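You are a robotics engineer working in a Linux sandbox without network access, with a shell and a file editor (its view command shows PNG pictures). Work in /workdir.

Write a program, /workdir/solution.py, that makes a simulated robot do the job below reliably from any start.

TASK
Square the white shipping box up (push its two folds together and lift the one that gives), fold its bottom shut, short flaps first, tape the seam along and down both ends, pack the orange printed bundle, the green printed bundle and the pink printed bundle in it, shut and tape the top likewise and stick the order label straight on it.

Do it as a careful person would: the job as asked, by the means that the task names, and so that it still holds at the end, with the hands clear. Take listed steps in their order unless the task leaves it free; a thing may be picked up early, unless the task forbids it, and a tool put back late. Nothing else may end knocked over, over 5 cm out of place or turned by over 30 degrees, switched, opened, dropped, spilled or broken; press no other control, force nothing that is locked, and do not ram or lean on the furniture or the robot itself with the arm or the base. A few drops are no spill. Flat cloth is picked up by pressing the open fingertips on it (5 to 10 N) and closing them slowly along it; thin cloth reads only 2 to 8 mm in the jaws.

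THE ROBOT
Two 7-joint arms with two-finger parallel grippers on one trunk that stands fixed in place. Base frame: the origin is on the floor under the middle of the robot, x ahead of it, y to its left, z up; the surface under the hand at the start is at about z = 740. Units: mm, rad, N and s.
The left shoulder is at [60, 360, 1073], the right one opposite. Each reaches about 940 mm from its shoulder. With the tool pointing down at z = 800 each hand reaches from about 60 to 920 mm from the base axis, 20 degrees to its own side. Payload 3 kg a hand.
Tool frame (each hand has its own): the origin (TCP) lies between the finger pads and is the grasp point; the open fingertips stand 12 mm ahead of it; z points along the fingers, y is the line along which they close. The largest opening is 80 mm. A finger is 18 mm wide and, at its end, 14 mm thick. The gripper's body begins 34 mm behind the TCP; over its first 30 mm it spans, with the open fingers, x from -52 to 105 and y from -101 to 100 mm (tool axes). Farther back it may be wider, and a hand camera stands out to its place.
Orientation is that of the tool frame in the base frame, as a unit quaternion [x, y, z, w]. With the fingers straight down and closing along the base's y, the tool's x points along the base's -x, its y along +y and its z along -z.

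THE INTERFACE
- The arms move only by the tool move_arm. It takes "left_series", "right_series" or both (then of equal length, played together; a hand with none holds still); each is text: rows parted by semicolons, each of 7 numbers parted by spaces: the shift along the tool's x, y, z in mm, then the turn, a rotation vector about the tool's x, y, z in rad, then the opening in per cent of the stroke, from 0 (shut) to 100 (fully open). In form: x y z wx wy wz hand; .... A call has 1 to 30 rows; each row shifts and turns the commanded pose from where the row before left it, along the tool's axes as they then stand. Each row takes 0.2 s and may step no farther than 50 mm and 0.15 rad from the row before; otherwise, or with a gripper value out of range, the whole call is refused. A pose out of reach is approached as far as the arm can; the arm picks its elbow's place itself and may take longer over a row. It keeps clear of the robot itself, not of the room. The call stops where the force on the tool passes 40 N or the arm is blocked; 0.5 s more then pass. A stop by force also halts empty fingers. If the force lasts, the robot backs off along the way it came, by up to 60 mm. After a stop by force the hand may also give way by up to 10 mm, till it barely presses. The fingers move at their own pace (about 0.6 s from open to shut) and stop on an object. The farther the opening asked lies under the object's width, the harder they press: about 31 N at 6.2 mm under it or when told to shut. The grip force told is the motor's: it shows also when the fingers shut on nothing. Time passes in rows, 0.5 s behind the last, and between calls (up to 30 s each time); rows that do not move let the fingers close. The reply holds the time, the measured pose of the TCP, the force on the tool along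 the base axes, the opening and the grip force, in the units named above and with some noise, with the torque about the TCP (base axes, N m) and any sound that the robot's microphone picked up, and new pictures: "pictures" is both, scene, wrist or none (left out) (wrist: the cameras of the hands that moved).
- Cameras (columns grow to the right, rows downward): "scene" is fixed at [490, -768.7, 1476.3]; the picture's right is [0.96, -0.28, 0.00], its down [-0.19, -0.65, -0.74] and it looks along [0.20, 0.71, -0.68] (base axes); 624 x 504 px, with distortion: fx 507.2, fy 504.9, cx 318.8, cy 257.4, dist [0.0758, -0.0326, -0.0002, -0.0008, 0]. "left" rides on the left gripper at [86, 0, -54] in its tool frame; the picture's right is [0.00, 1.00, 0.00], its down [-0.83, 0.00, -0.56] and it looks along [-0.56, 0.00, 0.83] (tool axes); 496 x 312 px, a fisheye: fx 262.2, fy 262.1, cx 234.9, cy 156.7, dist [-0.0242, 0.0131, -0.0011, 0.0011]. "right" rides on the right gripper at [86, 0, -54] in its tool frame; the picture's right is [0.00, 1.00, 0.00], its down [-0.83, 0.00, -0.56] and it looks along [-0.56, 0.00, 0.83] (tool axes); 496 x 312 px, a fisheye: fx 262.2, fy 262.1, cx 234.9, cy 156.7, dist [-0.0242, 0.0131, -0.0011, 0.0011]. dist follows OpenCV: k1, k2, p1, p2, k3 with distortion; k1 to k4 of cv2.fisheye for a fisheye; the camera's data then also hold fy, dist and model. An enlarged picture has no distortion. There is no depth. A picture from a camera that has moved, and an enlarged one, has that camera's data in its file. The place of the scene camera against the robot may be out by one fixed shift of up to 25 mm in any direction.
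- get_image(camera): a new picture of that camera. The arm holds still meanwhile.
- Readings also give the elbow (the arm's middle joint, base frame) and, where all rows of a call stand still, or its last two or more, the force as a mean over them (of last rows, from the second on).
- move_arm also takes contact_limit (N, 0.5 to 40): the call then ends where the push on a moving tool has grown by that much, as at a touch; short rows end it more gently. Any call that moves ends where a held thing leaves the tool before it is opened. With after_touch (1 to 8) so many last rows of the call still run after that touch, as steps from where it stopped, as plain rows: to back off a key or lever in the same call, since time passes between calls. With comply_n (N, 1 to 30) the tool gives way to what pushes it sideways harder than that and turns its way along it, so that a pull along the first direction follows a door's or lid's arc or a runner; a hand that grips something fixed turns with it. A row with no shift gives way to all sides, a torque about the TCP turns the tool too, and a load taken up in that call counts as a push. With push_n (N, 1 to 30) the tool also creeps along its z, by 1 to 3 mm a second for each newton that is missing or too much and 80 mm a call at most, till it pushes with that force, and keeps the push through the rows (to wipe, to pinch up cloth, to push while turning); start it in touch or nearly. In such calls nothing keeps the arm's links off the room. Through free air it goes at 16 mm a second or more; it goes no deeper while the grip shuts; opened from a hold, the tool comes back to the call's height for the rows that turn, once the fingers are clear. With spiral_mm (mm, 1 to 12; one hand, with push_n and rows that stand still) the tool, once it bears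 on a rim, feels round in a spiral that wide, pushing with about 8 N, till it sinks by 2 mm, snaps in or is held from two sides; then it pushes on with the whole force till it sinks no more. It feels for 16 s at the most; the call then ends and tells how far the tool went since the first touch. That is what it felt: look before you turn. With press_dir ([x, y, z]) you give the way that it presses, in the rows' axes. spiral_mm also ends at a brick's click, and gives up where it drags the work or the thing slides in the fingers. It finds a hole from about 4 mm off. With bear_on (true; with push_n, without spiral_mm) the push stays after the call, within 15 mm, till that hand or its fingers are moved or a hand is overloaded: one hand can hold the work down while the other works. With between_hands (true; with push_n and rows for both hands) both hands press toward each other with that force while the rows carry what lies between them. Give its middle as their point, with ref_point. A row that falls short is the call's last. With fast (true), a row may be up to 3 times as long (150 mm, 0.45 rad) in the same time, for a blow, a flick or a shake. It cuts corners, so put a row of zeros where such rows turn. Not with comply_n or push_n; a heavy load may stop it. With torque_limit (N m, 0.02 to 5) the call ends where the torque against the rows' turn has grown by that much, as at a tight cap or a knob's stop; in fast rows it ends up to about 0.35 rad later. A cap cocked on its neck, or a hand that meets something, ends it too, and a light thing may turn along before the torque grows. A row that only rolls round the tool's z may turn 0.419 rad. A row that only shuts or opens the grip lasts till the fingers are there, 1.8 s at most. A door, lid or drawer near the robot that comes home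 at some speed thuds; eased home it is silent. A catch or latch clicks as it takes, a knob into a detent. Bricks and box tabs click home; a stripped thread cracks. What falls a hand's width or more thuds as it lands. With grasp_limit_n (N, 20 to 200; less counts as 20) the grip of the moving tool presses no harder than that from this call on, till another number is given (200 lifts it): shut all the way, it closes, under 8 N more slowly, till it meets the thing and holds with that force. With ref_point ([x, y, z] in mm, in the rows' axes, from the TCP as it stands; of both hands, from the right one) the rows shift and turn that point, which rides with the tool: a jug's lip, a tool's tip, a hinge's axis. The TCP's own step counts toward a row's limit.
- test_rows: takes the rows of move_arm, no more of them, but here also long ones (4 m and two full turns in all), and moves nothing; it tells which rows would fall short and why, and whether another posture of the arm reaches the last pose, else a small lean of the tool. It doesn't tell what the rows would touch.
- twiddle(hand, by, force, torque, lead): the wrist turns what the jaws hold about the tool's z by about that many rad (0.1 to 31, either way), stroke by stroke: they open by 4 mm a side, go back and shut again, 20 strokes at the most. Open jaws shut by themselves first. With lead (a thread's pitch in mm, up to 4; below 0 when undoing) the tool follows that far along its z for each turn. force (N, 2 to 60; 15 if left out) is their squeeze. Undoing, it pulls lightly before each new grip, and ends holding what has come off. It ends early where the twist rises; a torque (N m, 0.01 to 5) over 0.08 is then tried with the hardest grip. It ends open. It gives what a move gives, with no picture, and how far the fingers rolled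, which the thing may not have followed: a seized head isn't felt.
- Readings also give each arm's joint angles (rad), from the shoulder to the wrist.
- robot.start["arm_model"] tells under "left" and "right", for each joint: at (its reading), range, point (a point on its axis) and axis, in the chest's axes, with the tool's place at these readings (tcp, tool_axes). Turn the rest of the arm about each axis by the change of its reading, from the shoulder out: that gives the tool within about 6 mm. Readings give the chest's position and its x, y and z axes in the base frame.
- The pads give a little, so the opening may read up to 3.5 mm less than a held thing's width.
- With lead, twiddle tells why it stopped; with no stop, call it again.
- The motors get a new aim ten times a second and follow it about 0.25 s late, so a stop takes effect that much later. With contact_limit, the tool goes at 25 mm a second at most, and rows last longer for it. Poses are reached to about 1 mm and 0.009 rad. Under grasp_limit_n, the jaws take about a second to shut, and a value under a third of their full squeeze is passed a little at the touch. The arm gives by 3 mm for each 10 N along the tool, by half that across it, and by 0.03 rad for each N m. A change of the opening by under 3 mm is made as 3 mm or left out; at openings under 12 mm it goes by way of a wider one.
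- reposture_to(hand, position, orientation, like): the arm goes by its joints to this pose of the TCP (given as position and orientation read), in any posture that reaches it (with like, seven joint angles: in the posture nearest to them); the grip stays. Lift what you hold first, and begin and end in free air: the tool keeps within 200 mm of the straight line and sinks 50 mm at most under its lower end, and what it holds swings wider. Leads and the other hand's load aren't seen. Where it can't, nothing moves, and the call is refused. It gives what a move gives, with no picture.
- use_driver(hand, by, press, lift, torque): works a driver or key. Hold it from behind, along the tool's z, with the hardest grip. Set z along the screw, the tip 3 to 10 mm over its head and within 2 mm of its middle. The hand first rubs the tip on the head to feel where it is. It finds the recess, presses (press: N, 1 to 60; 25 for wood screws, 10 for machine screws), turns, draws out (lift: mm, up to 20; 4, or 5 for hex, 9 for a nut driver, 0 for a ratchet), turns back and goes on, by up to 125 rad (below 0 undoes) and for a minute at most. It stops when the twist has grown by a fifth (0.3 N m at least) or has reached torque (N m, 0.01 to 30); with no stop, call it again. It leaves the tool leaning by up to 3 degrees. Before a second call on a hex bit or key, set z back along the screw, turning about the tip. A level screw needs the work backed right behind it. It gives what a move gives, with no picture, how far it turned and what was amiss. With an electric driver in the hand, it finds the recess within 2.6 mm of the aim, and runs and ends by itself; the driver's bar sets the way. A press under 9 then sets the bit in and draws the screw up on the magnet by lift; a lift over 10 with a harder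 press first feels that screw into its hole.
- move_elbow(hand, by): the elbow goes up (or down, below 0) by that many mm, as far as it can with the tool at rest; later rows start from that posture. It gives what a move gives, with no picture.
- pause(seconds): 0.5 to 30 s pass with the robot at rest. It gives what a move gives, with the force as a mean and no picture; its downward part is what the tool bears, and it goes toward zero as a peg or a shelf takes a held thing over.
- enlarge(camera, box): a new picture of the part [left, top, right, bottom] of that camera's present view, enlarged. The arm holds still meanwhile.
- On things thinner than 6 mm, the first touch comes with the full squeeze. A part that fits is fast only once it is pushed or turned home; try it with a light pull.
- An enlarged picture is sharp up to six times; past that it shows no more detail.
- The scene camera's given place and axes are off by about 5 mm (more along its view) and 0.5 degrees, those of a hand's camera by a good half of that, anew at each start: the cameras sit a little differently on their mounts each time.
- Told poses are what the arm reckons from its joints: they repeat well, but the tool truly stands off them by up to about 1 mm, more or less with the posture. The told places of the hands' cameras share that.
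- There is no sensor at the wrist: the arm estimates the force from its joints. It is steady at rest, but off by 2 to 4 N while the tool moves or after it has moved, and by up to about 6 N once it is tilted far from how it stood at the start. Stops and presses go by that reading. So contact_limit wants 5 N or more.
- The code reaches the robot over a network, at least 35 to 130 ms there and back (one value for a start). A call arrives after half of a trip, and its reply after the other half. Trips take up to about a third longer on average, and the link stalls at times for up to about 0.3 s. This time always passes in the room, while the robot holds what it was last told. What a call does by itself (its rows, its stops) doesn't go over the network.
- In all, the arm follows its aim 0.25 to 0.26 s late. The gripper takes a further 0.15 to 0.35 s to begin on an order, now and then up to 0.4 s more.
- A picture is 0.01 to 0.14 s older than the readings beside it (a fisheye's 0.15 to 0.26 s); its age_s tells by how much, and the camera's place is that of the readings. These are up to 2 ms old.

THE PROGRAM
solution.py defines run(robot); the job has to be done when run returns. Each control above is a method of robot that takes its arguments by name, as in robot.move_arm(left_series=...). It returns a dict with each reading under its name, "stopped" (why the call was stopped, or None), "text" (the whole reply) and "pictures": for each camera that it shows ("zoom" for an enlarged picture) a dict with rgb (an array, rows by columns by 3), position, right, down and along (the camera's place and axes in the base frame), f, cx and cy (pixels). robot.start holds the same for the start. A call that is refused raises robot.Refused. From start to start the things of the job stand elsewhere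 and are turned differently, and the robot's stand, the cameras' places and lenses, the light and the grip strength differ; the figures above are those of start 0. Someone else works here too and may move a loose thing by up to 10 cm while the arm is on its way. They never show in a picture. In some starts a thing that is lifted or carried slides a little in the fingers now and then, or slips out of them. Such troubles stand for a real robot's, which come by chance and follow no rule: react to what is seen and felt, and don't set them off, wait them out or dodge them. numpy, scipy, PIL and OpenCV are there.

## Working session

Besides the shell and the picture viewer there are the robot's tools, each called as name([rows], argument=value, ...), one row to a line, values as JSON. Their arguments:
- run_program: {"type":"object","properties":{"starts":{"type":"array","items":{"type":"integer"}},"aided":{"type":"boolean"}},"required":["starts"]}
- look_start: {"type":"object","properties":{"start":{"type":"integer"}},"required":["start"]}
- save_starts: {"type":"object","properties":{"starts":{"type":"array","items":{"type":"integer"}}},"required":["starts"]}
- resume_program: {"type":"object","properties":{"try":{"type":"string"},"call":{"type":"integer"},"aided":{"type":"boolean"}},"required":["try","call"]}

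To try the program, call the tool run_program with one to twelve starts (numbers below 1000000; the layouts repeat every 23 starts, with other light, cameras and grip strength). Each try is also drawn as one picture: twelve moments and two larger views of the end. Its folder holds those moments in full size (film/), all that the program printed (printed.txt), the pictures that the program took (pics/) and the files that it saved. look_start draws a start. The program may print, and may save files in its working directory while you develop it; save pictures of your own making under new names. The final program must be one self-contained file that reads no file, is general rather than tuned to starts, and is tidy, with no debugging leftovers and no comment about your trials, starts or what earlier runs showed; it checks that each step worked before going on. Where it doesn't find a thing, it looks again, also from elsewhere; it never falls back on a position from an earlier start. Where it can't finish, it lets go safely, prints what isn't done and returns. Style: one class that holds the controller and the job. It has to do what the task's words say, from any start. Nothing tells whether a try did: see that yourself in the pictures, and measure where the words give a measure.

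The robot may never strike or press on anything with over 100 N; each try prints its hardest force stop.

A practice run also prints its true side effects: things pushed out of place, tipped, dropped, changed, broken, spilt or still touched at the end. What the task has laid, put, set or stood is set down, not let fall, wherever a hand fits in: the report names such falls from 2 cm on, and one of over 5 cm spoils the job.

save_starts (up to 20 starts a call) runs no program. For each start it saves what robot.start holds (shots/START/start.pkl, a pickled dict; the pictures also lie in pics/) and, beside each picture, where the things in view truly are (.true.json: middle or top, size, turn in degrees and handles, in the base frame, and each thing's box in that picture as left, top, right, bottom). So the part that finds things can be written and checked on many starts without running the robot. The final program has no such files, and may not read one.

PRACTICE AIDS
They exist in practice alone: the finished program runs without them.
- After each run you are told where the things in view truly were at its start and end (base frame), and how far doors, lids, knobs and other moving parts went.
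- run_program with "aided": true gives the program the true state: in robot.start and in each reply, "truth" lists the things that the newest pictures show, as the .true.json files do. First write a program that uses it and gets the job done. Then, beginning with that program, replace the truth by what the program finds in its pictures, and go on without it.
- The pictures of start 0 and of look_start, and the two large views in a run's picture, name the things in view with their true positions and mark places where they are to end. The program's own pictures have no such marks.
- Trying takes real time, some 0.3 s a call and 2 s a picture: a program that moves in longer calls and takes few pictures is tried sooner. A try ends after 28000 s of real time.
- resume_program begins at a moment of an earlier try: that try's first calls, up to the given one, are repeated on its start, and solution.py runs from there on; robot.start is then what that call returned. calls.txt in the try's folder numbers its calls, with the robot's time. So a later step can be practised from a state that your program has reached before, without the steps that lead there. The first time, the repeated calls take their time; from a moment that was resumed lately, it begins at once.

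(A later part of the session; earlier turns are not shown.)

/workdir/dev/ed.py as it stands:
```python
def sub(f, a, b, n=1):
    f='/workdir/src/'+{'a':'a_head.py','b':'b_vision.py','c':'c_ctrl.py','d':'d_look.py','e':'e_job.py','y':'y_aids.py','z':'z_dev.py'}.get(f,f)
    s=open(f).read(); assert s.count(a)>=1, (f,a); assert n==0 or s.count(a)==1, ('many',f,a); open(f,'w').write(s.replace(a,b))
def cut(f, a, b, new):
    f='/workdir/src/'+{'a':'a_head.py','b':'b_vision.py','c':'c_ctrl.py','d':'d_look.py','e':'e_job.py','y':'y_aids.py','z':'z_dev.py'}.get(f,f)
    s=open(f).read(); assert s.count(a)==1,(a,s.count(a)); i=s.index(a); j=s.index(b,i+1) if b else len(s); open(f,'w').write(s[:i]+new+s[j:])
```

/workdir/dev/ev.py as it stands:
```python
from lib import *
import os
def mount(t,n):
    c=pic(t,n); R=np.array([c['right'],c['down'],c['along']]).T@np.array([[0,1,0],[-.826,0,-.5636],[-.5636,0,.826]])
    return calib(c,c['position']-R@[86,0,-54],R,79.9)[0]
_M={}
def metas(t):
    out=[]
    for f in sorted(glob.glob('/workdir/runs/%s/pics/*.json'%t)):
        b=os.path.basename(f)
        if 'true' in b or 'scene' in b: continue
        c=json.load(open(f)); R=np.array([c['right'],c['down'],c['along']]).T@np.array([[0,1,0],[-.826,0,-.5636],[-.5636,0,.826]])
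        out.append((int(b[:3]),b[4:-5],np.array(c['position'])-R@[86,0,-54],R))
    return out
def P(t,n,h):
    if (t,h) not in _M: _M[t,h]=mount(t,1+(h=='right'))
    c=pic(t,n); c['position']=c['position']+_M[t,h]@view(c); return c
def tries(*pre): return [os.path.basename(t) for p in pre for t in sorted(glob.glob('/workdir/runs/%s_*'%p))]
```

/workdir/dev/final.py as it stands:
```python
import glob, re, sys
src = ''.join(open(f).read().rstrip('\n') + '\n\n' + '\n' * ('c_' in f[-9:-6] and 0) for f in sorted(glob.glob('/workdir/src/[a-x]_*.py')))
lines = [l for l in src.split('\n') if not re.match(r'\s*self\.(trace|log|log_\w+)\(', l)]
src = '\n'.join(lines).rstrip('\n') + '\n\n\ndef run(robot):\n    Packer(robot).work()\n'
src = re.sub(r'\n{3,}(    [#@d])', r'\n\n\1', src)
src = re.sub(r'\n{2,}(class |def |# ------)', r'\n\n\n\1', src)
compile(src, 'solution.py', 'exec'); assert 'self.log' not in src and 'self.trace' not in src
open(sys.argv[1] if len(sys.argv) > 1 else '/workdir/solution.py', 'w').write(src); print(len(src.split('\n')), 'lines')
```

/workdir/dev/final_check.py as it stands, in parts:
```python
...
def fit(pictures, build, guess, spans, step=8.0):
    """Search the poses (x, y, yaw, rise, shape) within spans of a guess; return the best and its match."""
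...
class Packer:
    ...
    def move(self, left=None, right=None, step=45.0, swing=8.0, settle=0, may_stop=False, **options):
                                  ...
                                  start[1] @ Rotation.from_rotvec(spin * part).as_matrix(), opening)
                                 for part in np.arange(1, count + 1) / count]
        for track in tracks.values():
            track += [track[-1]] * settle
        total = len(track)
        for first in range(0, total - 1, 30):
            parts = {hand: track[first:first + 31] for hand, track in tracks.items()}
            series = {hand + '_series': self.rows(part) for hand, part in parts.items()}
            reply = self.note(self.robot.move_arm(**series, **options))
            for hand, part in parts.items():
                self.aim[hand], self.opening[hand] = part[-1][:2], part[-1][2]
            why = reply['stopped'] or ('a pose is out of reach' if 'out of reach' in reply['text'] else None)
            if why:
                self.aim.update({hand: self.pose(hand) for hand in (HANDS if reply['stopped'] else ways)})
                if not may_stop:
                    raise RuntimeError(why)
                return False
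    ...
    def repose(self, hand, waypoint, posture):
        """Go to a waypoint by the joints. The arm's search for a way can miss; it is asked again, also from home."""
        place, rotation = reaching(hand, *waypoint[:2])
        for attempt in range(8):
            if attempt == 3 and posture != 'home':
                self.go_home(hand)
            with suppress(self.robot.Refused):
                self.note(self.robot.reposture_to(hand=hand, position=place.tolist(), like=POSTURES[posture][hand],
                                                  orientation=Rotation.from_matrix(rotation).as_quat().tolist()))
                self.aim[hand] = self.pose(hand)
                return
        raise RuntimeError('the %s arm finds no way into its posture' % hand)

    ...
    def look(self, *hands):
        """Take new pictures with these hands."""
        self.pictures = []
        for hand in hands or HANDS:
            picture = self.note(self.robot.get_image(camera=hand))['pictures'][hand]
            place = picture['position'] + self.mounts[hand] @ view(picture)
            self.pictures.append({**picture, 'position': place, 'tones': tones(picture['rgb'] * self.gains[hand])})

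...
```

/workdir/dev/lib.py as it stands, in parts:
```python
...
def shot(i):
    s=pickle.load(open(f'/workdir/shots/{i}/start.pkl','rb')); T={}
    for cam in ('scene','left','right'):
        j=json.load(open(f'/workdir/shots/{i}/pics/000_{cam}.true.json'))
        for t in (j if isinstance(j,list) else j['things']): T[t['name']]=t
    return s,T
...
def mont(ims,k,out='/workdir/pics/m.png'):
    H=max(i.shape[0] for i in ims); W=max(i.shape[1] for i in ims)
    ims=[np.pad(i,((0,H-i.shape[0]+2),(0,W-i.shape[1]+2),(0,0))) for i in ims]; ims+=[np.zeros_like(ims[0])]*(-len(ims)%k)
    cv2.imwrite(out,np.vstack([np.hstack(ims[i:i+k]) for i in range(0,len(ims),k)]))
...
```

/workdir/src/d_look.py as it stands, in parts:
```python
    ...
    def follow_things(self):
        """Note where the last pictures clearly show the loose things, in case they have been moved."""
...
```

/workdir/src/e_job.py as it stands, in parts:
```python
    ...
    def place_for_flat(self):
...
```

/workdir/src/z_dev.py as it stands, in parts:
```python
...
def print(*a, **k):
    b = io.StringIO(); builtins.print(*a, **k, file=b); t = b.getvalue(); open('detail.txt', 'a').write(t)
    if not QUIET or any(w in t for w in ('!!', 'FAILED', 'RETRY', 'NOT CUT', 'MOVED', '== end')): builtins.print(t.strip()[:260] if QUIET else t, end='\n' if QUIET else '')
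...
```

run_program(starts=[220,222,223,224,225,227], aided=true)

```text
start 220: the program ran to its end; ended at 391 s after 143 calls; force stops 0; side effects: none; picture: runs/135_start220/film.png
truly, at the start (base frame, mm): white shipping box middle [703.0, 20.0, 742.0], turned -90.0 degrees; orange printed bundle middle [728.0, 215.0, 754.0], turned 1.0 degrees; white shipping box inside top [663.0, 20.0, 823.0], turned -90.0 degrees; green printed bundle middle [734.0, 290.0, 754.0], turned -1.0 degrees; pink printed bundle middle [751.0, 448.0, 754.0], turned 126.0 degrees; order label middle [773.0, -515.0, 815.0], turned -90.0 degrees; white shipping box back bottom flap middle [617.0, -140.0, 751.0], turned to 0.0 degrees (shut 90.0, open 0.0); white shipping box back wall middle [703.0, -140.0, 751.0], turned to 178.0 degrees (shut 90.0, open 0.0); white shipping box back top flap middle [789.0, -140.0, 751.0], turned to 0.0 degrees (shut 90.0, open 0.0); white shipping box front bottom flap middle [617.0, 20.0, 742.0], turned to 0.0 degrees (shut 90.0, open 0.0); white shipping box left bottom flap middle [621.0, 75.0, 748.0], turned to 0.0 degrees (shut 90.0, open 0.0); white shipping box left wall middle [703.0, 75.0, 748.0], turned to 2.0 degrees (shut 90.0, open 0.0); white shipping box front top flap middle [789.0, 20.0, 742.0], turned to 0.0 degrees (shut 90.0, open 0.0); red tape gun middle [742.0, -376.0, 769.0], turned 2.0 degrees; white shipping box left top flap middle [785.0, 75.0, 748.0], turned to 0.0 degrees (shut 90.0, open 0.0)
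truly, at the end (base frame, mm): white shipping box middle [634.0, -144.0, 866.0], turned -12.0 degrees; orange printed bundle middle [728.0, 215.0, 754.0], turned 1.0 degrees; green printed bundle middle [734.0, 290.0, 754.0], turned -1.0 degrees; pink printed bundle middle [751.0, 448.0, 754.0], turned 126.0 degrees; order label middle [773.0, -515.0, 815.0], turned -90.0 degrees; white shipping box back bottom flap middle [668.0, -18.0, 936.0], turned to 53.4 degrees (shut 90.0, open 0.0); white shipping box front bottom flap middle [641.0, -113.0, 936.0], turned to 53.4 degrees (shut 90.0, open 0.0); white shipping box right bottom flap middle [749.0, -85.0, 905.0], turned to 95.0 degrees (shut 90.0, open 0.0); white shipping box left bottom flap middle [560.0, -46.0, 907.0], turned to 92.4 degrees (shut 90.0, open 0.0); white shipping box back wall middle [675.0, 14.0, 866.0], turned to 92.4 degrees (shut 90.0, open 0.0); white shipping box left wall middle [521.0, -36.0, 866.0], turned to 87.6 degrees (shut 90.0, open 0.0); white shipping box back top flap middle [675.0, 13.0, 780.0], turned to 0.5 degrees (shut 90.0, open 0.0); white shipping box front top flap middle [634.0, -145.0, 780.0], turned to -1.0 degrees (shut 90.0, open 0.0); white shipping box right top flap middle [788.0, -95.0, 784.0], turned to -0.0 degrees (shut 90.0, open 0.0); white shipping box left top flap middle [521.0, -36.0, 784.0], turned to 0.0 degrees (shut 90.0, open 0.0)
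truly, parts that move: white shipping box back bottom flap turns from 90 (shut) to 0 (open) degrees: 0 at the start, -0.2 to 90.5 on the way, 53.4 at the end; white shipping box back wall turns from 90 (shut) to 0 (open) degrees: 178 at the start, 45 to 178 on the way, 92.4 at the end; white shipping box back top flap turns from 90 (shut) to 0 (open) degrees: 0 at the start, -0.9 to 0.5 on the way, 0.5 at the end; white shipping box front bottom flap turns from 90 (shut) to 0 (open) degrees: 0 at the start, 0 to 90.4 on the way, 53.4 at the end; white shipping box left bottom flap turns from 90 (shut) to 0 (open) degrees: 0 at the start, 0 to 152.1 on the way, 92.4 at the end; white shipping box left wall turns from 90 (shut) to 0 (open) degrees: 2 at the start, 2 to 135 on the way, 87.6 at the end; white shipping box front top flap turns from 90 (shut) to 0 (open) degrees: 0 at the start, -1 to 2.7 on the way, -1 at the end; white shipping box left top flap turns from 90 (shut) to 0 (open) degrees: 0 at the start, 0 to 0 on the way, 0 at the end
0  |None gun[ 648. -398.    2.] drag[-18.  28.] |([725.0, -349.0, 769.0], 3.0, 0) gun[ 630. -372.    3.] box [653. -73. -15.]
FAIL not found: gun k5.0 |([906.0, -312.0, 767.0], -90.0, 176)

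start 222: the program ran to its end; ended at 363 s after 137 calls; force stops 0; side effects: none; picture: runs/135_start222/film.png
truly, at the start (base frame, mm): white shipping box middle [703.0, 20.0, 742.0], turned -90.0 degrees; orange printed bundle middle [728.0, 215.0, 754.0], turned 1.0 degrees; white shipping box inside top [663.0, 20.0, 823.0], turned -90.0 degrees; green printed bundle middle [734.0, 290.0, 754.0], turned -1.0 degrees; pink printed bundle middle [794.0, 407.0, 754.0], turned -10.0 degrees; order label middle [773.0, -515.0, 815.0], turned -90.0 degrees; white shipping box back wall middle [703.0, -140.0, 751.0], turned to 178.0 degrees (shut 90.0, open 0.0); white shipping box back bottom flap middle [617.0, -140.0, 751.0], turned to 0.0 degrees (shut 90.0, open 0.0); white shipping box right bottom flap middle [621.0, -195.0, 745.0], turned to -0.0 degrees (shut 90.0, open 0.0); white shipping box back top flap middle [789.0, -140.0, 751.0], turned to 0.0 degrees (shut 90.0, open 0.0); white shipping box front bottom flap middle [617.0, 20.0, 742.0], turned to 0.0 degrees (shut 90.0, open 0.0); red tape gun middle [742.0, -376.0, 769.0], turned 2.0 degrees; white shipping box front top flap middle [789.0, 20.0, 742.0], turned to 0.0 degrees (shut 90.0, open 0.0); white shipping box left wall middle [703.0, 75.0, 748.0], turned to 2.0 degrees (shut 90.0, open 0.0); white shipping box left bottom flap middle [621.0, 75.0, 748.0], turned to 0.0 degrees (shut 90.0, open 0.0); white shipping box left top flap middle [785.0, 75.0, 748.0], turned to 0.0 degrees (shut 90.0, open 0.0)
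truly, at the end (base frame, mm): white shipping box middle [631.0, -148.0, 866.0], turned -14.0 degrees; orange printed bundle middle [728.0, 215.0, 754.0], turned 1.0 degrees; green printed bundle middle [734.0, 290.0, 754.0], turned -1.0 degrees; pink printed bundle middle [794.0, 407.0, 754.0], turned -10.0 degrees; order label middle [774.0, -516.0, 815.0], turned -91.0 degrees; white shipping box back bottom flap middle [670.0, -23.0, 936.0], turned to 53.4 degrees (shut 90.0, open 0.0); white shipping box front bottom flap middle [639.0, -117.0, 936.0], turned to 53.4 degrees (shut 90.0, open 0.0); white shipping box left bottom flap middle [561.0, -48.0, 907.0], turned to 91.6 degrees (shut 90.0, open 0.0); white shipping box right bottom flap middle [748.0, -92.0, 906.0], turned to 93.6 degrees (shut 90.0, open 0.0); white shipping box back wall middle [678.0, 8.0, 866.0], turned to 92.4 degrees (shut 90.0, open 0.0); white shipping box left wall middle [522.0, -36.0, 866.0], turned to 87.6 degrees (shut 90.0, open 0.0); white shipping box back top flap middle [678.0, 8.0, 780.0], turned to 0.9 degrees (shut 90.0, open 0.0); white shipping box front top flap middle [632.0, -148.0, 780.0], turned to 1.2 degrees (shut 90.0, open 0.0); white shipping box left top flap middle [522.0, -36.0, 784.0], turned to 0.0 degrees (shut 90.0, open 0.0)
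truly, parts that move: white shipping box back wall turns from 90 (shut) to 0 (open) degrees: 178 at the start, 45 to 178 on the way, 92.4 at the end; white shipping box back bottom flap turns from 90 (shut) to 0 (open) degrees: 0 at the start, -0.2 to 90.4 on the way, 53.4 at the end; white shipping box right bottom flap turns from 90 (shut) to 0 (open) degrees: -0 at the start, -0 to 153.8 on the way, 93.6 at the end; white shipping box back top flap turns from 90 (shut) to 0 (open) degrees: 0 at the start, -0.4 to 0.9 on the way, 0.9 at the end; white shipping box front bottom flap turns from 90 (shut) to 0 (open) degrees: 0 at the start, 0 to 90.4 on the way, 53.4 at the end; white shipping box front top flap turns from 90 (shut) to 0 (open) degrees: 0 at the start, 0 to 2.6 on the way, 1.2 at the end; white shipping box left wall turns from 90 (shut) to 0 (open) degrees: 2 at the start, 2 to 135 on the way, 87.6 at the end; white shipping box left bottom flap turns from 90 (shut) to 0 (open) degrees: 0 at the start, 0 to 150.8 on the way, 91.6 at the end
0  |None gun[ 646. -398.    3.] drag[-18.  28.] |([726.0, -350.0, 769.0], 2.0, 0) gun[ 630. -372.    3.] box [652. -73. -13.]
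FAIL there is no room for the hand at the tape gun k2.4 |([768.0, -278.0, 769.0], -49.0, 0) gun[ 691. -221.  -47.]

start 223: the program ran to its end; ended at 449 s after 176 calls; force stops 0; side effects: none; picture: runs/135_start223/film.png
truly, at the start (base frame, mm): white shipping box middle [693.0, -30.0, 742.0], turned -90.0 degrees; orange printed bundle middle [783.0, 159.0, 754.0], turned 5.0 degrees; white shipping box inside top [653.0, -30.0, 823.0], turned -90.0 degrees; green printed bundle middle [763.0, 240.0, 754.0], turned 176.0 degrees; pink printed bundle middle [922.0, 374.0, 754.0], turned -167.0 degrees; order label middle [768.0, -615.0, 815.0], turned -70.0 degrees; white shipping box back bottom flap middle [607.0, -190.0, 751.0], turned to 0.0 degrees (shut 90.0, open 0.0); white shipping box back wall middle [694.0, -190.0, 751.0], turned to 178.0 degrees (shut 90.0, open 0.0); white shipping box back top flap middle [780.0, -189.0, 751.0], turned to 0.0 degrees (shut 90.0, open 0.0); white shipping box front bottom flap middle [606.0, -30.0, 742.0], turned to 0.0 degrees (shut 90.0, open 0.0); white shipping box left bottom flap middle [610.0, 25.0, 748.0], turned to 0.0 degrees (shut 90.0, open 0.0); white shipping box front top flap middle [779.0, -29.0, 742.0], turned to 0.0 degrees (shut 90.0, open 0.0); white shipping box left wall middle [692.0, 25.0, 748.0], turned to 2.0 degrees (shut 90.0, open 0.0); white shipping box left top flap middle [775.0, 26.0, 748.0], turned to 0.0 degrees (shut 90.0, open 0.0); red tape gun middle [896.0, -435.0, 769.0], turned -5.0 degrees; box leaflet middle [1055.0, -112.0, 873.0], turned -84.0 degrees
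truly, at the end (base frame, mm): white shipping box middle [657.0, -155.0, 866.0], turned -16.0 degrees; orange printed bundle middle [783.0, 159.0, 754.0], turned 5.0 degrees; green printed bundle middle [763.0, 240.0, 754.0], turned 176.0 degrees; pink printed bundle middle [922.0, 374.0, 754.0], turned -167.0 degrees; order label middle [768.0, -615.0, 815.0], turned -70.0 degrees; white shipping box back bottom flap middle [700.0, -31.0, 936.0], turned to 53.4 degrees (shut 90.0, open 0.0); white shipping box front bottom flap middle [666.0, -123.0, 936.0], turned to 53.4 degrees (shut 90.0, open 0.0); white shipping box right bottom flap middle [776.0, -102.0, 906.0], turned to 93.2 degrees (shut 90.0, open 0.0); white shipping box left bottom flap middle [590.0, -52.0, 906.0], turned to 93.0 degrees (shut 90.0, open 0.0); white shipping box back wall middle [709.0, 0.0, 866.0], turned to 92.4 degrees (shut 90.0, open 0.0); white shipping box left wall middle [551.0, -39.0, 866.0], turned to 87.6 degrees (shut 90.0, open 0.0); white shipping box back top flap middle [708.0, -1.0, 780.0], turned to 1.5 degrees (shut 90.0, open 0.0); white shipping box front top flap middle [657.0, -155.0, 780.0], turned to -0.0 degrees (shut 90.0, open 0.0); red tape gun middle [851.0, -193.0, 794.0], turned -130.0 degrees; white shipping box left top flap middle [551.0, -39.0, 784.0], turned to 0.0 degrees (shut 90.0, open 0.0)
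truly, parts that move: white shipping box back bottom flap turns from 90 (shut) to 0 (open) degrees: 0 at the start, 0 to 90.4 on the way, 53.4 at the end; white shipping box back wall turns from 90 (shut) to 0 (open) degrees: 178 at the start, 45 to 178 on the way, 92.4 at the end; white shipping box back top flap turns from 90 (shut) to 0 (open) degrees: 0 at the start, -0.3 to 1.5 on the way, 1.5 at the end; white shipping box front bottom flap turns from 90 (shut) to 0 (open) degrees: 0 at the start, -0.2 to 90.4 on the way, 53.4 at the end; white shipping box left bottom flap turns from 90 (shut) to 0 (open) degrees: 0 at the start, 0 to 153 on the way, 93 at the end; white shipping box front top flap turns from 90 (shut) to 0 (open) degrees: 0 at the start, 0 to 2.3 on the way, -0 at the end; white shipping box left wall turns from 90 (shut) to 0 (open) degrees: 2 at the start, 2 to 135 on the way, 87.6 at the end; white shipping box left top flap turns from 90 (shut) to 0 (open) degrees: 0 at the start, 0 to 0 on the way, 0 at the end
0  |None gun[ 800. -443.   -5.] drag[ 2. 21.] |None gun[ 803. -424.   -4.] box [681. -82. -17.]
1 k2.0 |([883.0, -427.0, 769.0], -26.0, 0) gun[ 788. -401.  -26.] drag[4. 8.] |None gun[ 795. -392.  -27.] |None gun[ 795. -392.  -27.] box [682. -81. -17.]
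FAIL not found: gun k3.1 |([853.0, -194.0, 794.0], -129.0, 64)

start 224: the program ran to its end; ended at 572 s after 185 calls; force stops 0; side effects: none; picture: runs/135_start224/film.png
truly, at the start (base frame, mm): white shipping box middle [679.0, -3.0, 742.0], turned -85.0 degrees; orange printed bundle middle [758.0, 202.0, 754.0], turned -1.0 degrees; white shipping box inside top [640.0, -6.0, 823.0], turned -85.0 degrees; green printed bundle middle [782.0, 281.0, 754.0], turned -2.0 degrees; pink printed bundle middle [839.0, 389.0, 754.0], turned -16.0 degrees; order label middle [785.0, -551.0, 815.0], turned -85.0 degrees; white shipping box back bottom flap middle [606.0, -169.0, 751.0], turned to 0.0 degrees (shut 90.0, open 0.0); white shipping box front bottom flap middle [593.0, -10.0, 742.0], turned to 0.0 degrees (shut 90.0, open 0.0); white shipping box back wall middle [692.0, -162.0, 751.0], turned to 178.0 degrees (shut 90.0, open 0.0); white shipping box left bottom flap middle [593.0, 46.0, 748.0], turned to 0.0 degrees (shut 90.0, open 0.0); white shipping box left wall middle [675.0, 52.0, 748.0], turned to 2.0 degrees (shut 90.0, open 0.0); white shipping box back top flap middle [778.0, -155.0, 751.0], turned to 0.0 degrees (shut 90.0, open 0.0); white shipping box left top flap middle [757.0, 59.0, 748.0], turned to 0.0 degrees (shut 90.0, open 0.0); white shipping box front top flap middle [765.0, 4.0, 742.0], turned to 0.0 degrees (shut 90.0, open 0.0)
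truly, at the end (base frame, mm): white shipping box middle [666.0, -147.0, 866.0], turned -15.0 degrees; orange printed bundle middle [758.0, 202.0, 754.0], turned -1.0 degrees; green printed bundle middle [782.0, 281.0, 754.0], turned -2.0 degrees; pink printed bundle middle [839.0, 389.0, 754.0], turned -16.0 degrees; order label middle [785.0, -551.0, 815.0], turned -85.0 degrees; white shipping box back bottom flap middle [705.0, -22.0, 936.0], turned to 53.4 degrees (shut 90.0, open 0.0); white shipping box front bottom flap middle [674.0, -115.0, 936.0], turned to 53.4 degrees (shut 90.0, open 0.0); white shipping box left bottom flap middle [597.0, -45.0, 907.0], turned to 92.0 degrees (shut 90.0, open 0.0); white shipping box right bottom flap middle [783.0, -92.0, 905.0], turned to 94.7 degrees (shut 90.0, open 0.0); white shipping box back wall middle [714.0, 10.0, 866.0], turned to 92.1 degrees (shut 90.0, open 0.0); white shipping box left wall middle [558.0, -33.0, 866.0], turned to 87.9 degrees (shut 90.0, open 0.0); white shipping box front top flap middle [666.0, -147.0, 780.0], turned to 0.5 degrees (shut 90.0, open 0.0); white shipping box back top flap middle [714.0, 9.0, 780.0], turned to 1.3 degrees (shut 90.0, open 0.0); white shipping box left top flap middle [558.0, -33.0, 784.0], turned to 0.0 degrees (shut 90.0, open 0.0)
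truly, parts that move: white shipping box back bottom flap turns from 90 (shut) to 0 (open) degrees: 0 at the start, 0 to 90.4 on the way, 53.4 at the end; white shipping box front bottom flap turns from 90 (shut) to 0 (open) degrees: 0 at the start, -0.2 to 90.4 on the way, 53.4 at the end; white shipping box back wall turns from 90 (shut) to 0 (open) degrees: 178 at the start, 45 to 178 on the way, 92.1 at the end; white shipping box left bottom flap turns from 90 (shut) to 0 (open) degrees: 0 at the start, 0 to 151.6 on the way, 92 at the end; white shipping box left wall turns from 90 (shut) to 0 (open) degrees: 2 at the start, 2 to 135 on the way, 87.9 at the end; white shipping box back top flap turns from 90 (shut) to 0 (open) degrees: 0 at the start, -0.2 to 1.3 on the way, 1.3 at the end; white shipping box left top flap turns from 90 (shut) to 0 (open) degrees: 0 at the start, 0 to 0 on the way, 0 at the end; white shipping box front top flap turns from 90 (shut) to 0 (open) degrees: 0 at the start, 0 to 2.7 on the way, 0.5 at the end
0  |None gun[ 697. -407.   11.] drag[-2.  9.] |None gun[ 696. -400.   11.] box [688. -71. -15.]
FAIL not found: gun k3.8 |([940.0, -133.0, 767.0], -65.0, 176)

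start 225: the program ran to its end; ended at 109 s after 57 calls; force stops 4, the hardest at 53 N; side effects: none; picture: runs/135_start225/film.png
truly, at the start (base frame, mm): white shipping box middle [712.0, 105.0, 742.0], turned -87.0 degrees; orange printed bundle middle [764.0, 314.0, 754.0], turned -2.0 degrees; white shipping box inside top [673.0, 103.0, 823.0], turned -87.0 degrees; green printed bundle middle [761.0, 396.0, 754.0], turned -1.0 degrees; pink printed bundle middle [815.0, 539.0, 754.0], turned 26.0 degrees; order label middle [883.0, -445.0, 815.0], turned -112.0 degrees; white shipping box back bottom flap middle [635.0, -60.0, 751.0], turned to 0.0 degrees (shut 90.0, open 0.0); white shipping box back wall middle [721.0, -55.0, 751.0], turned to 178.0 degrees (shut 90.0, open 0.0); red tape gun middle [772.0, -263.0, 769.0], turned 11.0 degrees; white shipping box back top flap middle [808.0, -50.0, 751.0], turned to 0.0 degrees (shut 90.0, open 0.0); white shipping box left bottom flap middle [627.0, 155.0, 748.0], turned to 0.0 degrees (shut 90.0, open 0.0); white shipping box left wall middle [709.0, 160.0, 748.0], turned to 2.0 degrees (shut 90.0, open 0.0); white shipping box front bottom flap middle [626.0, 100.0, 742.0], turned to 0.0 degrees (shut 90.0, open 0.0); white shipping box left top flap middle [791.0, 165.0, 748.0], turned to 0.0 degrees (shut 90.0, open 0.0); white shipping box front top flap middle [798.0, 110.0, 742.0], turned to 0.0 degrees (shut 90.0, open 0.0); label feeder middle [907.0, -455.0, 777.0], turned -112.0 degrees
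truly, at the end (base frame, mm): white shipping box middle [651.0, 110.0, 742.0], turned -90.0 degrees; orange printed bundle middle [692.0, 275.0, 754.0], turned -4.0 degrees; white shipping box inside top [612.0, 111.0, 823.0], turned -90.0 degrees; green printed bundle middle [761.0, 396.0, 754.0], turned -1.0 degrees; pink printed bundle middle [815.0, 539.0, 754.0], turned 26.0 degrees; order label middle [883.0, -445.0, 815.0], turned -112.0 degrees; white shipping box left wall middle [652.0, 166.0, 748.0], turned to 2.0 degrees (shut 90.0, open 0.0); white shipping box back wall middle [651.0, -49.0, 751.0], turned to 178.0 degrees (shut 90.0, open 0.0); white shipping box left bottom flap middle [569.0, 166.0, 748.0], turned to 0.0 degrees (shut 90.0, open 0.0); white shipping box left top flap middle [734.0, 165.0, 748.0], turned to 0.0 degrees (shut 90.0, open 0.0); white shipping box right bottom flap middle [568.0, -104.0, 745.0], turned to 0.0 degrees (shut 90.0, open 0.0); white shipping box back bottom flap middle [564.0, -49.0, 751.0], turned to 0.0 degrees (shut 90.0, open 0.0); white shipping box back top flap middle [737.0, -50.0, 751.0], turned to 0.0 degrees (shut 90.0, open 0.0); white shipping box front bottom flap middle [565.0, 111.0, 742.0], turned to 0.1 degrees (shut 90.0, open 0.0); white shipping box front top flap middle [738.0, 110.0, 742.0], turned to 0.1 degrees (shut 90.0, open 0.0); red tape gun middle [772.0, -263.0, 769.0], turned 11.0 degrees
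truly, parts that move: white shipping box back bottom flap turns from 90 (shut) to 0 (open) degrees: 0 at the start, 0 to 0 on the way, 0 at the end; white shipping box back wall turns from 90 (shut) to 0 (open) degrees: 178 at the start, 178 to 178 on the way, 178 at the end; white shipping box back top flap turns from 90 (shut) to 0 (open) degrees: 0 at the start, 0 to 0 on the way, 0 at the end; white shipping box left bottom flap turns from 90 (shut) to 0 (open) degrees: 0 at the start, 0 to 0 on the way, 0 at the end; white shipping box left wall turns from 90 (shut) to 0 (open) degrees: 2 at the start, 2 to 2 on the way, 2 at the end; white shipping box front bottom flap turns from 90 (shut) to 0 (open) degrees: 0 at the start, 0 to 0.1 on the way, 0.1 at the end; white shipping box left top flap turns from 90 (shut) to 0 (open) degrees: 0 at the start, 0 to 0 on the way, 0 at the end; white shipping box front top flap turns from 90 (shut) to 0 (open) degrees: 0 at the start, 0 to 0.1 on the way, 0.1 at the end
FAIL stopped in row 2 (left hand): the force on the tool passed its limit at 40 N (the readings are from after the stop); the commanded pose is now the measured one  [STOP row 4 e commanded pose is now the measured one ['move:1782']] [STOP row 2 e commanded pose is now the measured one ['move:1782']] [STOP row 4 e commanded pose is now the measured one ['move:1782']] [STOP row 2 e commanded pose is now the measured one ['move:1782']]

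start 227: the program ran to its end; ended at 547 s after 205 calls; force stops 0; side effects: none; picture: runs/135_start227/film.png
truly, at the start (base frame, mm): white shipping box middle [650.0, 159.0, 742.0], turned -66.0 degrees; orange printed bundle middle [795.0, 350.0, 754.0], turned -2.0 degrees; white shipping box inside top [614.0, 143.0, 823.0], turned -66.0 degrees; green printed bundle middle [734.0, 437.0, 754.0], turned 10.0 degrees; pink printed bundle middle [742.0, 565.0, 754.0], turned 14.0 degrees; order label middle [896.0, -387.0, 815.0], turned -117.0 degrees; white shipping box back bottom flap middle [638.0, -22.0, 751.0], turned to 0.0 degrees (shut 90.0, open 0.0); white shipping box back wall middle [716.0, 14.0, 751.0], turned to 178.0 degrees (shut 90.0, open 0.0); red tape gun middle [733.0, -215.0, 769.0], turned -3.0 degrees; white shipping box front bottom flap middle [572.0, 123.0, 742.0], turned to 0.0 degrees (shut 90.0, open 0.0); white shipping box left bottom flap middle [552.0, 175.0, 748.0], turned to 0.0 degrees (shut 90.0, open 0.0); white shipping box back top flap middle [795.0, 49.0, 751.0], turned to 0.0 degrees (shut 90.0, open 0.0); white shipping box left wall middle [627.0, 209.0, 748.0], turned to 2.0 degrees (shut 90.0, open 0.0); white shipping box front top flap middle [729.0, 195.0, 742.0], turned to 0.0 degrees (shut 90.0, open 0.0); white shipping box left top flap middle [702.0, 243.0, 748.0], turned to 0.0 degrees (shut 90.0, open 0.0)
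truly, at the end (base frame, mm): white shipping box middle [637.0, -40.0, 866.0], turned -11.0 degrees; orange printed bundle middle [795.0, 350.0, 754.0], turned -2.0 degrees; green printed bundle middle [734.0, 437.0, 754.0], turned 10.0 degrees; pink printed bundle middle [742.0, 565.0, 754.0], turned 14.0 degrees; order label middle [896.0, -387.0, 815.0], turned -117.0 degrees; white shipping box back bottom flap middle [665.0, 88.0, 936.0], turned to 53.4 degrees (shut 90.0, open 0.0); white shipping box front bottom flap middle [643.0, -8.0, 936.0], turned to 53.4 degrees (shut 90.0, open 0.0); white shipping box right bottom flap middle [748.0, 22.0, 906.0], turned to 92.8 degrees (shut 90.0, open 0.0); white shipping box left bottom flap middle [559.0, 57.0, 906.0], turned to 93.0 degrees (shut 90.0, open 0.0); white shipping box back wall middle [671.0, 120.0, 866.0], turned to 91.2 degrees (shut 90.0, open 0.0); white shipping box left wall middle [519.0, 66.0, 866.0], turned to 88.8 degrees (shut 90.0, open 0.0); white shipping box back top flap middle [671.0, 119.0, 780.0], turned to 0.7 degrees (shut 90.0, open 0.0); white shipping box front top flap middle [637.0, -40.0, 780.0], turned to 0.7 degrees (shut 90.0, open 0.0); white shipping box left top flap middle [519.0, 66.0, 784.0], turned to 0.0 degrees (shut 90.0, open 0.0)
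truly, parts that move: white shipping box back bottom flap turns from 90 (shut) to 0 (open) degrees: 0 at the start, -0.3 to 90.4 on the way, 53.4 at the end; white shipping box back wall turns from 90 (shut) to 0 (open) degrees: 178 at the start, 45 to 178 on the way, 91.2 at the end; white shipping box front bottom flap turns from 90 (shut) to 0 (open) degrees: 0 at the start, -0.1 to 90.4 on the way, 53.4 at the end; white shipping box left bottom flap turns from 90 (shut) to 0 (open) degrees: 0 at the start, 0 to 153.2 on the way, 93 at the end; white shipping box back top flap turns from 90 (shut) to 0 (open) degrees: 0 at the start, 0 to 0.7 on the way, 0.7 at the end; white shipping box left wall turns from 90 (shut) to 0 (open) degrees: 2 at the start, 2 to 135 on the way, 88.8 at the end; white shipping box front top flap turns from 90 (shut) to 0 (open) degrees: 0 at the start, 0 to 1.6 on the way, 0.7 at the end; white shipping box left top flap turns from 90 (shut) to 0 (open) degrees: 0 at the start, 0 to 0 on the way, 0 at the end
0  |([733.0, -215.0, 769.0], -3.0, 0) gun[ 637. -229.   -3.] box [656.  37. -11.]
1 k2.2 |([660.0, -225.0, 769.0], -56.0, 0) gun[ 592. -158.  -55.] |([660.0, -225.0, 769.0], -56.0, 0) gun[ 592. -159.  -56.] box [656.  36. -11.]
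FAIL the tape gun cannot be laid ready k4.1 |([928.0, -163.0, 767.0], -31.0, 176) ove[ 852. -101.  -29.] drag[-36. -64.] |None ove[ 853. -101.  -29.] drag[-36. -64.] |None ove[ 856. -101.  -30.] drag[-30. -53.] |None ove[ 853. -101.  -29.] drag[-36. -64.] |None ove[ 853. -101.  -29.] drag[-36. -64.] |None ove[ 853. -102.  -29.] drag[-35. -64.] |None ove[ 853. -101.  -29.] drag[-36. -64.] |None ove[ 853. -101.  -29.] drag[-36. -64.] |None ove[ 857. -100.  -30.] drag[-32. -56.]
```

```bash
cd /workdir; cat runs/135_start225/calls.txt | tr '\n' ';' | sed 's/move_arm/m/g; s/get_image/I/g; s/reposture_to/R/g'; echo; head -30 runs/129_start225/calls.txt | tr '\n' ';' | sed 's/move_arm/m/g; s/get_image/I/g; s/reposture_to/R/g'; echo; python3 dev/final.py dev/final_check.py; sed -n '/def place_for_flat/,/def clamp/p' dev/final_check.py; ls runs/135_start225/pics/*.png | xargs -n1 basename | tr '\n' ' '
```

```text
1 0.1 s I;2 0.2 s I;3 1.4 s m;4 2.5 s R;5 4.2 s R;6 4.2 s I;7 4.2 s I;8 5.4 s m;9 5.5 s I;10 5.5 s I;11 23.4 s m;12 23.5 s I;13 23.6 s I;14 25.4 s m;15 26.8 s m;16 28.9 s m;17 31.6 s m;18 32.8 s m;19 34.9 s m;20 35.0 s I;21 35.0 s I;22 37.2 s m;23 38.6 s m;24 41.5 s m;25 43.7 s m;26 46.4 s R;27 49.0 s R;28 52.8 s m;29 52.9 s I;30 52.9 s I;31 56.9 s m;32 57.8 s m;33 60.0 s m;34 62.1 s m;35 64.9 s R;36 67.5 s R;37 71.3 s m;38 71.3 s I;39 71.4 s I;40 75.4 s m;41 76.7 s m;42 78.9 s m;43 81.2 s m;44 83.9 s R;45 86.6 s R;46 90.3 s m;47 90.3 s I;48 90.4 s I;49 94.4 s m;50 95.4 s m;51 97.5 s m;52 99.6 s m;53 102.4 s R;54 105.0 s R;55 108.7 s m;56 108.8 s I;57 108.8 s I;
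1 0.0 s I;2 0.1 s I;3 1.4 s m;4 2.3 s R;5 4.6 s R;6 4.6 s I;7 4.7 s I;8 6.6 s m;9 6.6 s I;10 6.7 s I;11 22.9 s m;12 22.9 s I;13 23.0 s I;14 24.9 s m;15 26.0 s m;16 28.1 s m;17 30.9 s m;18 32.0 s m;19 34.2 s m;20 34.2 s I;21 34.2 s I;22 36.4 s m;23 37.7 s m;24 39.8 s m;25 44.4 s m;26 50.9 s m;27 52.9 s m;28 83.4 s pause;29 89.9 s m;30 91.3 s m;
1745 lines
    def place_for_flat(self):
        def merit(spot):
            way = [self.box + (spot - self.box) * part for part in np.linspace(0.1, 1.0, 10)]
            room = min(clearance(spot, 215.0, 70.0, self.things), 55.0)
            tightest = min(10.0, *(clearance(on, 215.0, 126.0, self.things) for on in way))
            return room + 3 * tightest - abs(spot[1] - 20.0) / 10

        return max((np.array([self.table_edge + 77.0, y, -90.0]) for y in np.arange(-180.0, 160.0, 5.0)), key=merit)

    def lay_out(self):
        """Slide the flat box under two fingertips to where both folds are free."""
        def press(hand, spot, height):
            centre, u, _ = axes(spot, height)
            return resting(centre - SIDE[hand] * 120.0 * u, Z, downward(-SIDE[hand] * u))

        for _ in range(4):
            goal = self.place_for_flat()
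            if np.all(np.abs(self.box - goal) < [12.0, 20.0, 3.0]):
                return
            self.travel(900.0, *(press(hand, self.box, 770.0) for hand in HANDS))
            self.both(press, [(self.box, 770.0)])
            self.both(press, [(self.box, TABLE + 4.0)], step=5.0, settle=2)
            self.both(press, [(goal, TABLE + 4.0)], step=8.0, swing=2.0, settle=1)
            self.both(press, [(goal, 770.0)], step=10.0)
            self.box = goal
            self.look_at_box('flat')
        raise RuntimeError('the flat box does not slide into place')

    def open_flat(self):
        """Push the folds together, lift the one that gives and bend the creases past square."""
        if self.state == 'flat':
            self.lay_out()
        centre, u, _ = axes(self.box, TABLE + 3.0)
        first = max(2.0, self.corner)
        hinge = centre + (LONG - WIDE * cos(first)) / 2 * u

        def on_fold(hand, long_up, short_up, squeeze, lean=0.0, slide=0.0, lift=0.0):
            pivot = hinge + slide * u + lift * Z
            short = cos(short_up) * u + sin(short_up) * Z
            folds = {'left': pivot + LONG * (sin(long_up) * Z - cos(long_up) * u), 'right': pivot + WIDE * short}
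            inward = SIDE[hand] * unit(folds['right'] - folds['left'])
            spread = long_up + short_up
            point = folds[hand] + (squeeze - 1.2 * CARD * sin(spread / 2)) * inward
            if hand == 'left':
                rotation, above_tip = downward(-u, lean), 1.0
                point = point + np.interp(spread, [60, 100], [0, 8]) * short
            else:
                rotation, above_tip = downward(u, np.interp(spread, [100, 142], [0, 13])), 4.0
            return point + rotation @ [FINGER_HALF, 0.0, above_tip - TIP], rotation, 0.0

        rising = [(0, 6, 10), (0, 12, 9), (0, 20, 6), (4, 22, 6)]
        lifting = [(10, 30, 3), (15, 35, 3), (25, 45, 3, 10, 10), (35, 55, 3, 20, 25), (42, 65, 3, 28, 35),
                   (46, 74, 3, 35, 35), (50, 80, 3, 40, 35), (55, 87, 3, 47, 35)]
        self.both(on_fold, [(0, first, -9, 0, 0, 120 + first), (0, first, -9, 0, 0, 30)])
        self.both(on_fold, [(0, first, -9)], step=8.0)
        self.both(on_fold, [(0, first, 10)], step=3.0, settle=1)
        for stages, step in (rising, 4.0), (lifting, 8.0):
            ahead = [stage for stage in stages if stage[0] + stage[1] > first]
            self.both(on_fold, ahead or [(0, first, 10)], step=step)
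        self.keep_bent(30)
        self.both(on_fold, [(49, 84, 2, 41, 35), (42, 81, 2, 35, 35), (30, 77, 2, 28, 35), (20, 73, 2, 20, 35),
                            (10, 69, 2, 12, 35), (1, 65, 2, 8, 35)], step=8.0, settle=1)
        self.move(left=shifted(self.aim['left'], -14 * u), right=on_fold('right', 1, 65, -12, 0, 35), step=4.0)
        self.move(left=shifted(self.aim['left'], 200 * Z - 10 * u),
                  right=shifted(self.aim['right'], 30 * u + 150 * Z), step=20.0)
        self.box = np.array([*(hinge - 70.0 * u)[:2], self.box[2]])

    @staticmethod
    def clamp(point, outward, axis, roll, tilt):
000_left.png 000_right.png 000_scene.png 001_left.png 002_right.png 006_left.png 007_right.png 010_left.png 011_right.png 014_left.png 015_right.png 024_left.png 025_right.png 035_left.png 036_right.png 047_left.png 048_right.png 059_left.png 060_right.png 071_left.png 072_right.png 
```

View /workdir/runs/135_start225/film.png

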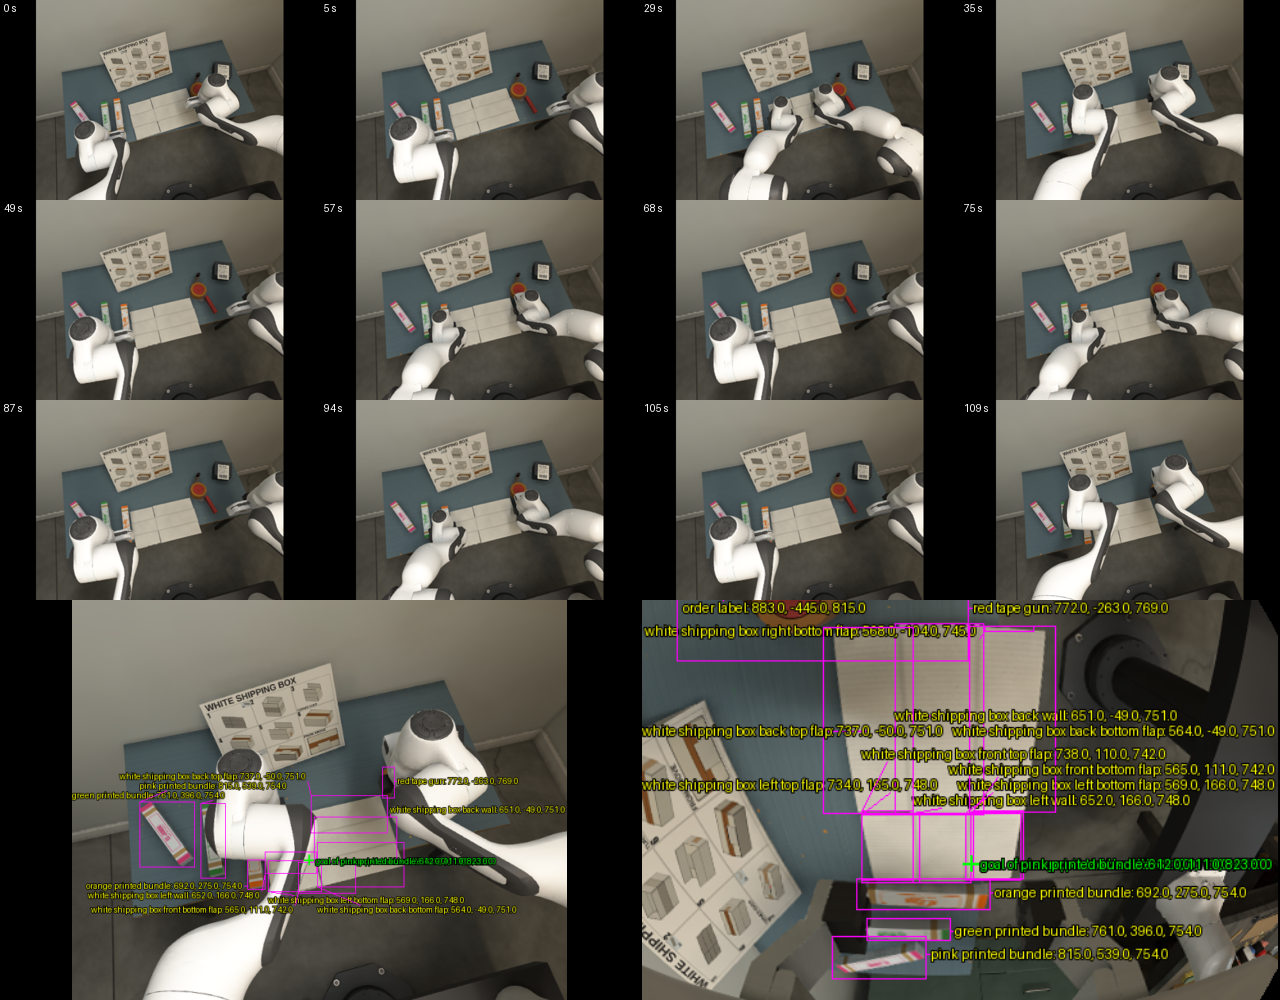

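```bash
cd /workdir/dev; cat > tmp_e.py <<'E'
from ed import *
sub('e',"""        for _ in range(4):
            goal = self.place_for_flat()
""","""        for _ in range(4):
            self.follow_things()
            goal = self.place_for_flat()
""")
E
python3 tmp_e.py; python3 - <<'E'
from ev import *
ims=[]
for s in 220,222,223,224,227:
    t='135_start%d'%s; m=[(n,p.round()) for n,h,p,R in metas(t) if h=='right'][-6:]; print(s,m)
    c=open('/workdir/runs/%s/calls.txt'%t).read().split('\n'); print(len(c))
    ims.append(cv2.imread(sorted(glob.glob('/workdir/runs/%s/film/*.png'%t))[-1]))
print(sorted(os.listdir('/workdir/runs/%s/film'%t)))
E
```

```text
220 [(135, array([ 686., -371.,  819.])), (151, array([ 629., -373., 1029.])), (156, array([ 521., -301., 1130.])), (158, array([ 681., -241., 1088.])), (160, array([ 600., -451., 1060.])), (170, array([ 632., -157., 1170.]))]
144
222 [(121, array([ 646., -399., 1029.])), (131, array([ 627., -371., 1029.])), (135, array([ 685., -370.,  820.])), (151, array([ 629., -372., 1029.])), (155, array([ 681., -234., 1030.])), (163, array([ 632., -157., 1168.]))]
138
223 [(171, array([ 844., -418.,  820.])), (187, array([ 801., -425., 1030.])), (192, array([ 520., -301., 1130.])), (194, array([ 678., -241., 1089.])), (196, array([ 599., -451., 1060.])), (206, array([ 657., -163., 1170.]))]
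177
224 [(181, array([ 752., -390.,  819.])), (197, array([ 697., -400., 1028.])), (201, array([ 521., -300., 1130.])), (203, array([ 680., -240., 1089.])), (205, array([ 599., -451., 1060.])), (215, array([ 666., -153., 1170.]))]
186
227 [(206, array([ 851., -102., 1030.])), (212, array([ 850., -103., 1029.])), (217, array([ 850., -103., 1030.])), (223, array([ 850., -102., 1030.])), (228, array([ 850., -102., 1029.])), (239, array([ 641.,  -47., 1170.]))]
206
['00_0s.png', '01_30s.png', '02_48s.png', '03_100s.png', '04_120s.png', '05_145s.png', '06_203s.png', '07_268s.png', '08_315s.png', '09_394s.png', '10_470s.png', '11_547s.png']
```

```bash
cd /workdir/dev; python3 - <<'E'
from ev import *
L=[(220,158),(222,155),(223,194),(224,203),(224,215),(227,206)]
mont([cv2.imread('/workdir/runs/135_start%d/pics/%03d_right.png'%x) for x in L],2)
import json
for s in range(23):
    try:
        st,T=shot(s)
    except Exception as e: continue
    t=[v for k,v in T.items() if 'leaflet' in k]
    if t: print(s,{k:t[0][k] for k in t[0] if k in('centre','size','yaw','tilt','foot_top_z')})
E
tail -n +150 ../runs/135_start227/calls.txt | head -20 | tr '\n' ';'
```

```text
150 387.4 s move_arm;151 387.5 s get_image;152 391.5 s move_arm;153 393.9 s reposture_to;154 397.5 s move_arm;155 397.6 s get_image;156 403.3 s move_arm;157 406.9 s move_arm;158 409.1 s move_arm;159 413.6 s move_arm;160 413.7 s get_image;161 419.4 s move_arm;162 422.5 s move_arm;163 424.4 s move_arm;164 428.4 s move_arm;165 428.5 s get_image;166 434.6 s move_arm;167 437.7 s move_arm;168 439.9 s move_arm;169 443.8 s move_arm;
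```

View /workdir/pics/m.png

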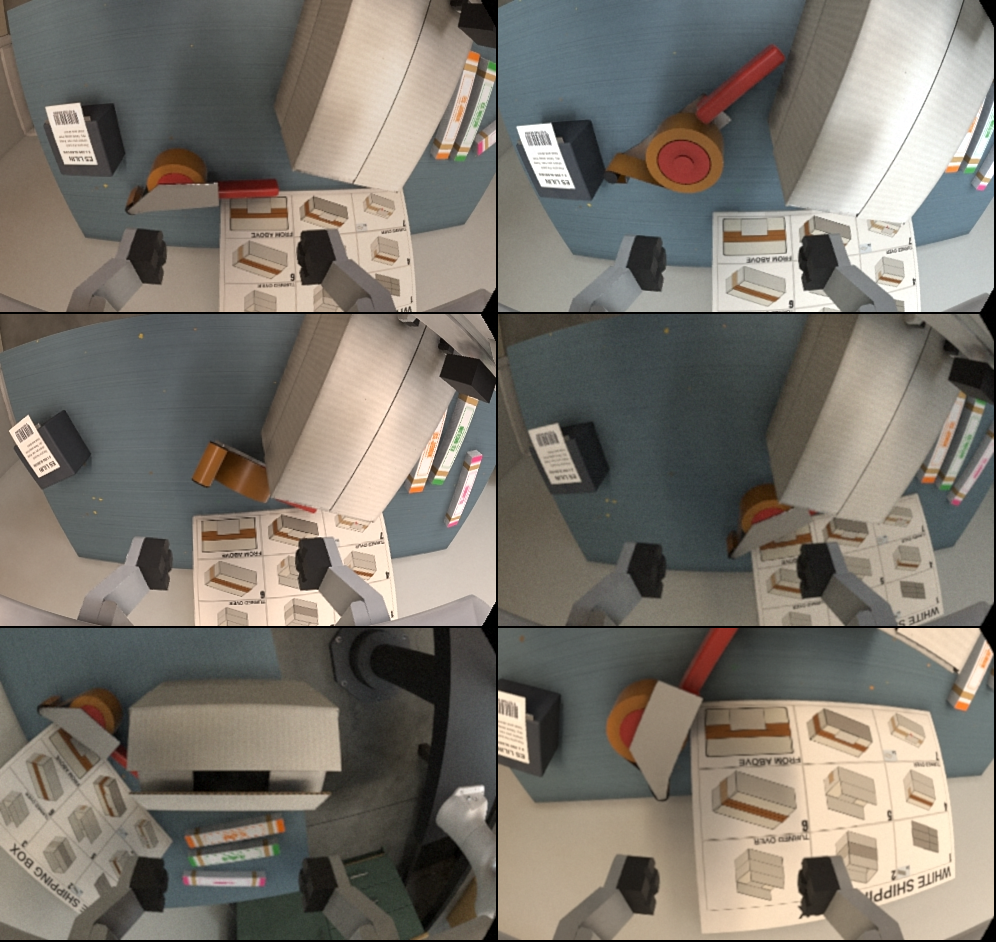

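```bash
cd /workdir/dev; cat > t1.py <<'E'
from ev import *
for s,n in (220,151),(220,156),(220,158),(220,160),(220,170),(223,187),(223,194),(223,206),(224,197),(224,203),(224,215):
    c=P('135_start%d'%s,n,'right'); t0=time.time()
    print(s,n,[('%s %.2f'%(p[:3].round(),q)) for m in (gun_model,overturned_gun_model,askew_gun_model) for p,q in [fit([c],m,[720,-300,0,0,0],[250,380,180,0,0])]],round(time.time()-t0))
E
python3 t1.py
```

```text
220 151 ['[ 903. -215. -103.] 0.51', '[ 900. -212.  -77.] 0.56', '[ 909. -224.   84.] 0.58'] 10
220 156 ['[ 899. -342.   86.] 0.50', '[ 899. -216.  -76.] 0.57', '[ 904. -339.   93.] 0.41'] 10
220 158 ['[ 897. -338.   81.] 0.41', '[ 907. -217.  -80.] 0.65', '[ 919. -212.   93.] 0.52'] 11
220 160 ['[ 897. -368.   87.] 0.47', '[ 917. -214.  -84.] 0.56', '[ 905. -232.   80.] 0.51'] 10
220 170 ['[ 880. -366.   64.] 0.35', '[ 920. -210.  -86.] 0.47', '[ 920. -217.   88.] 0.52'] 11
223 187 ['[ 848. -247.   62.] 0.43', '[ 912. -124.  -95.] 0.42', '[ 922.  -95. -130.] 0.45'] 11
223 194 ['[ 925. -135.   70.] 0.19', '[ 928. -128. -110.] 0.31', '[ 891. -162. -142.] 0.27'] 11
223 206 ['[ 872. -246.   61.] 0.35', '[ 908. -124. -109.] 0.29', '[ 896. -127. -135.] 0.61'] 10
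224 197 ['[ 965. -193.  117.] 0.38', '[916. -37. -62.] 0.45', '[ 918.  -85. -117.] 0.41'] 11
224 203 ['[ 938. -158.  -61.] 0.25', '[918. -39. -63.] 0.43', '[ 946. -184. -171.] 0.28'] 11
224 215 ['[ 948. -188.  102.] 0.33', '[916. -38. -62.] 0.51', '[930. -62. -63.] 0.29'] 11
```

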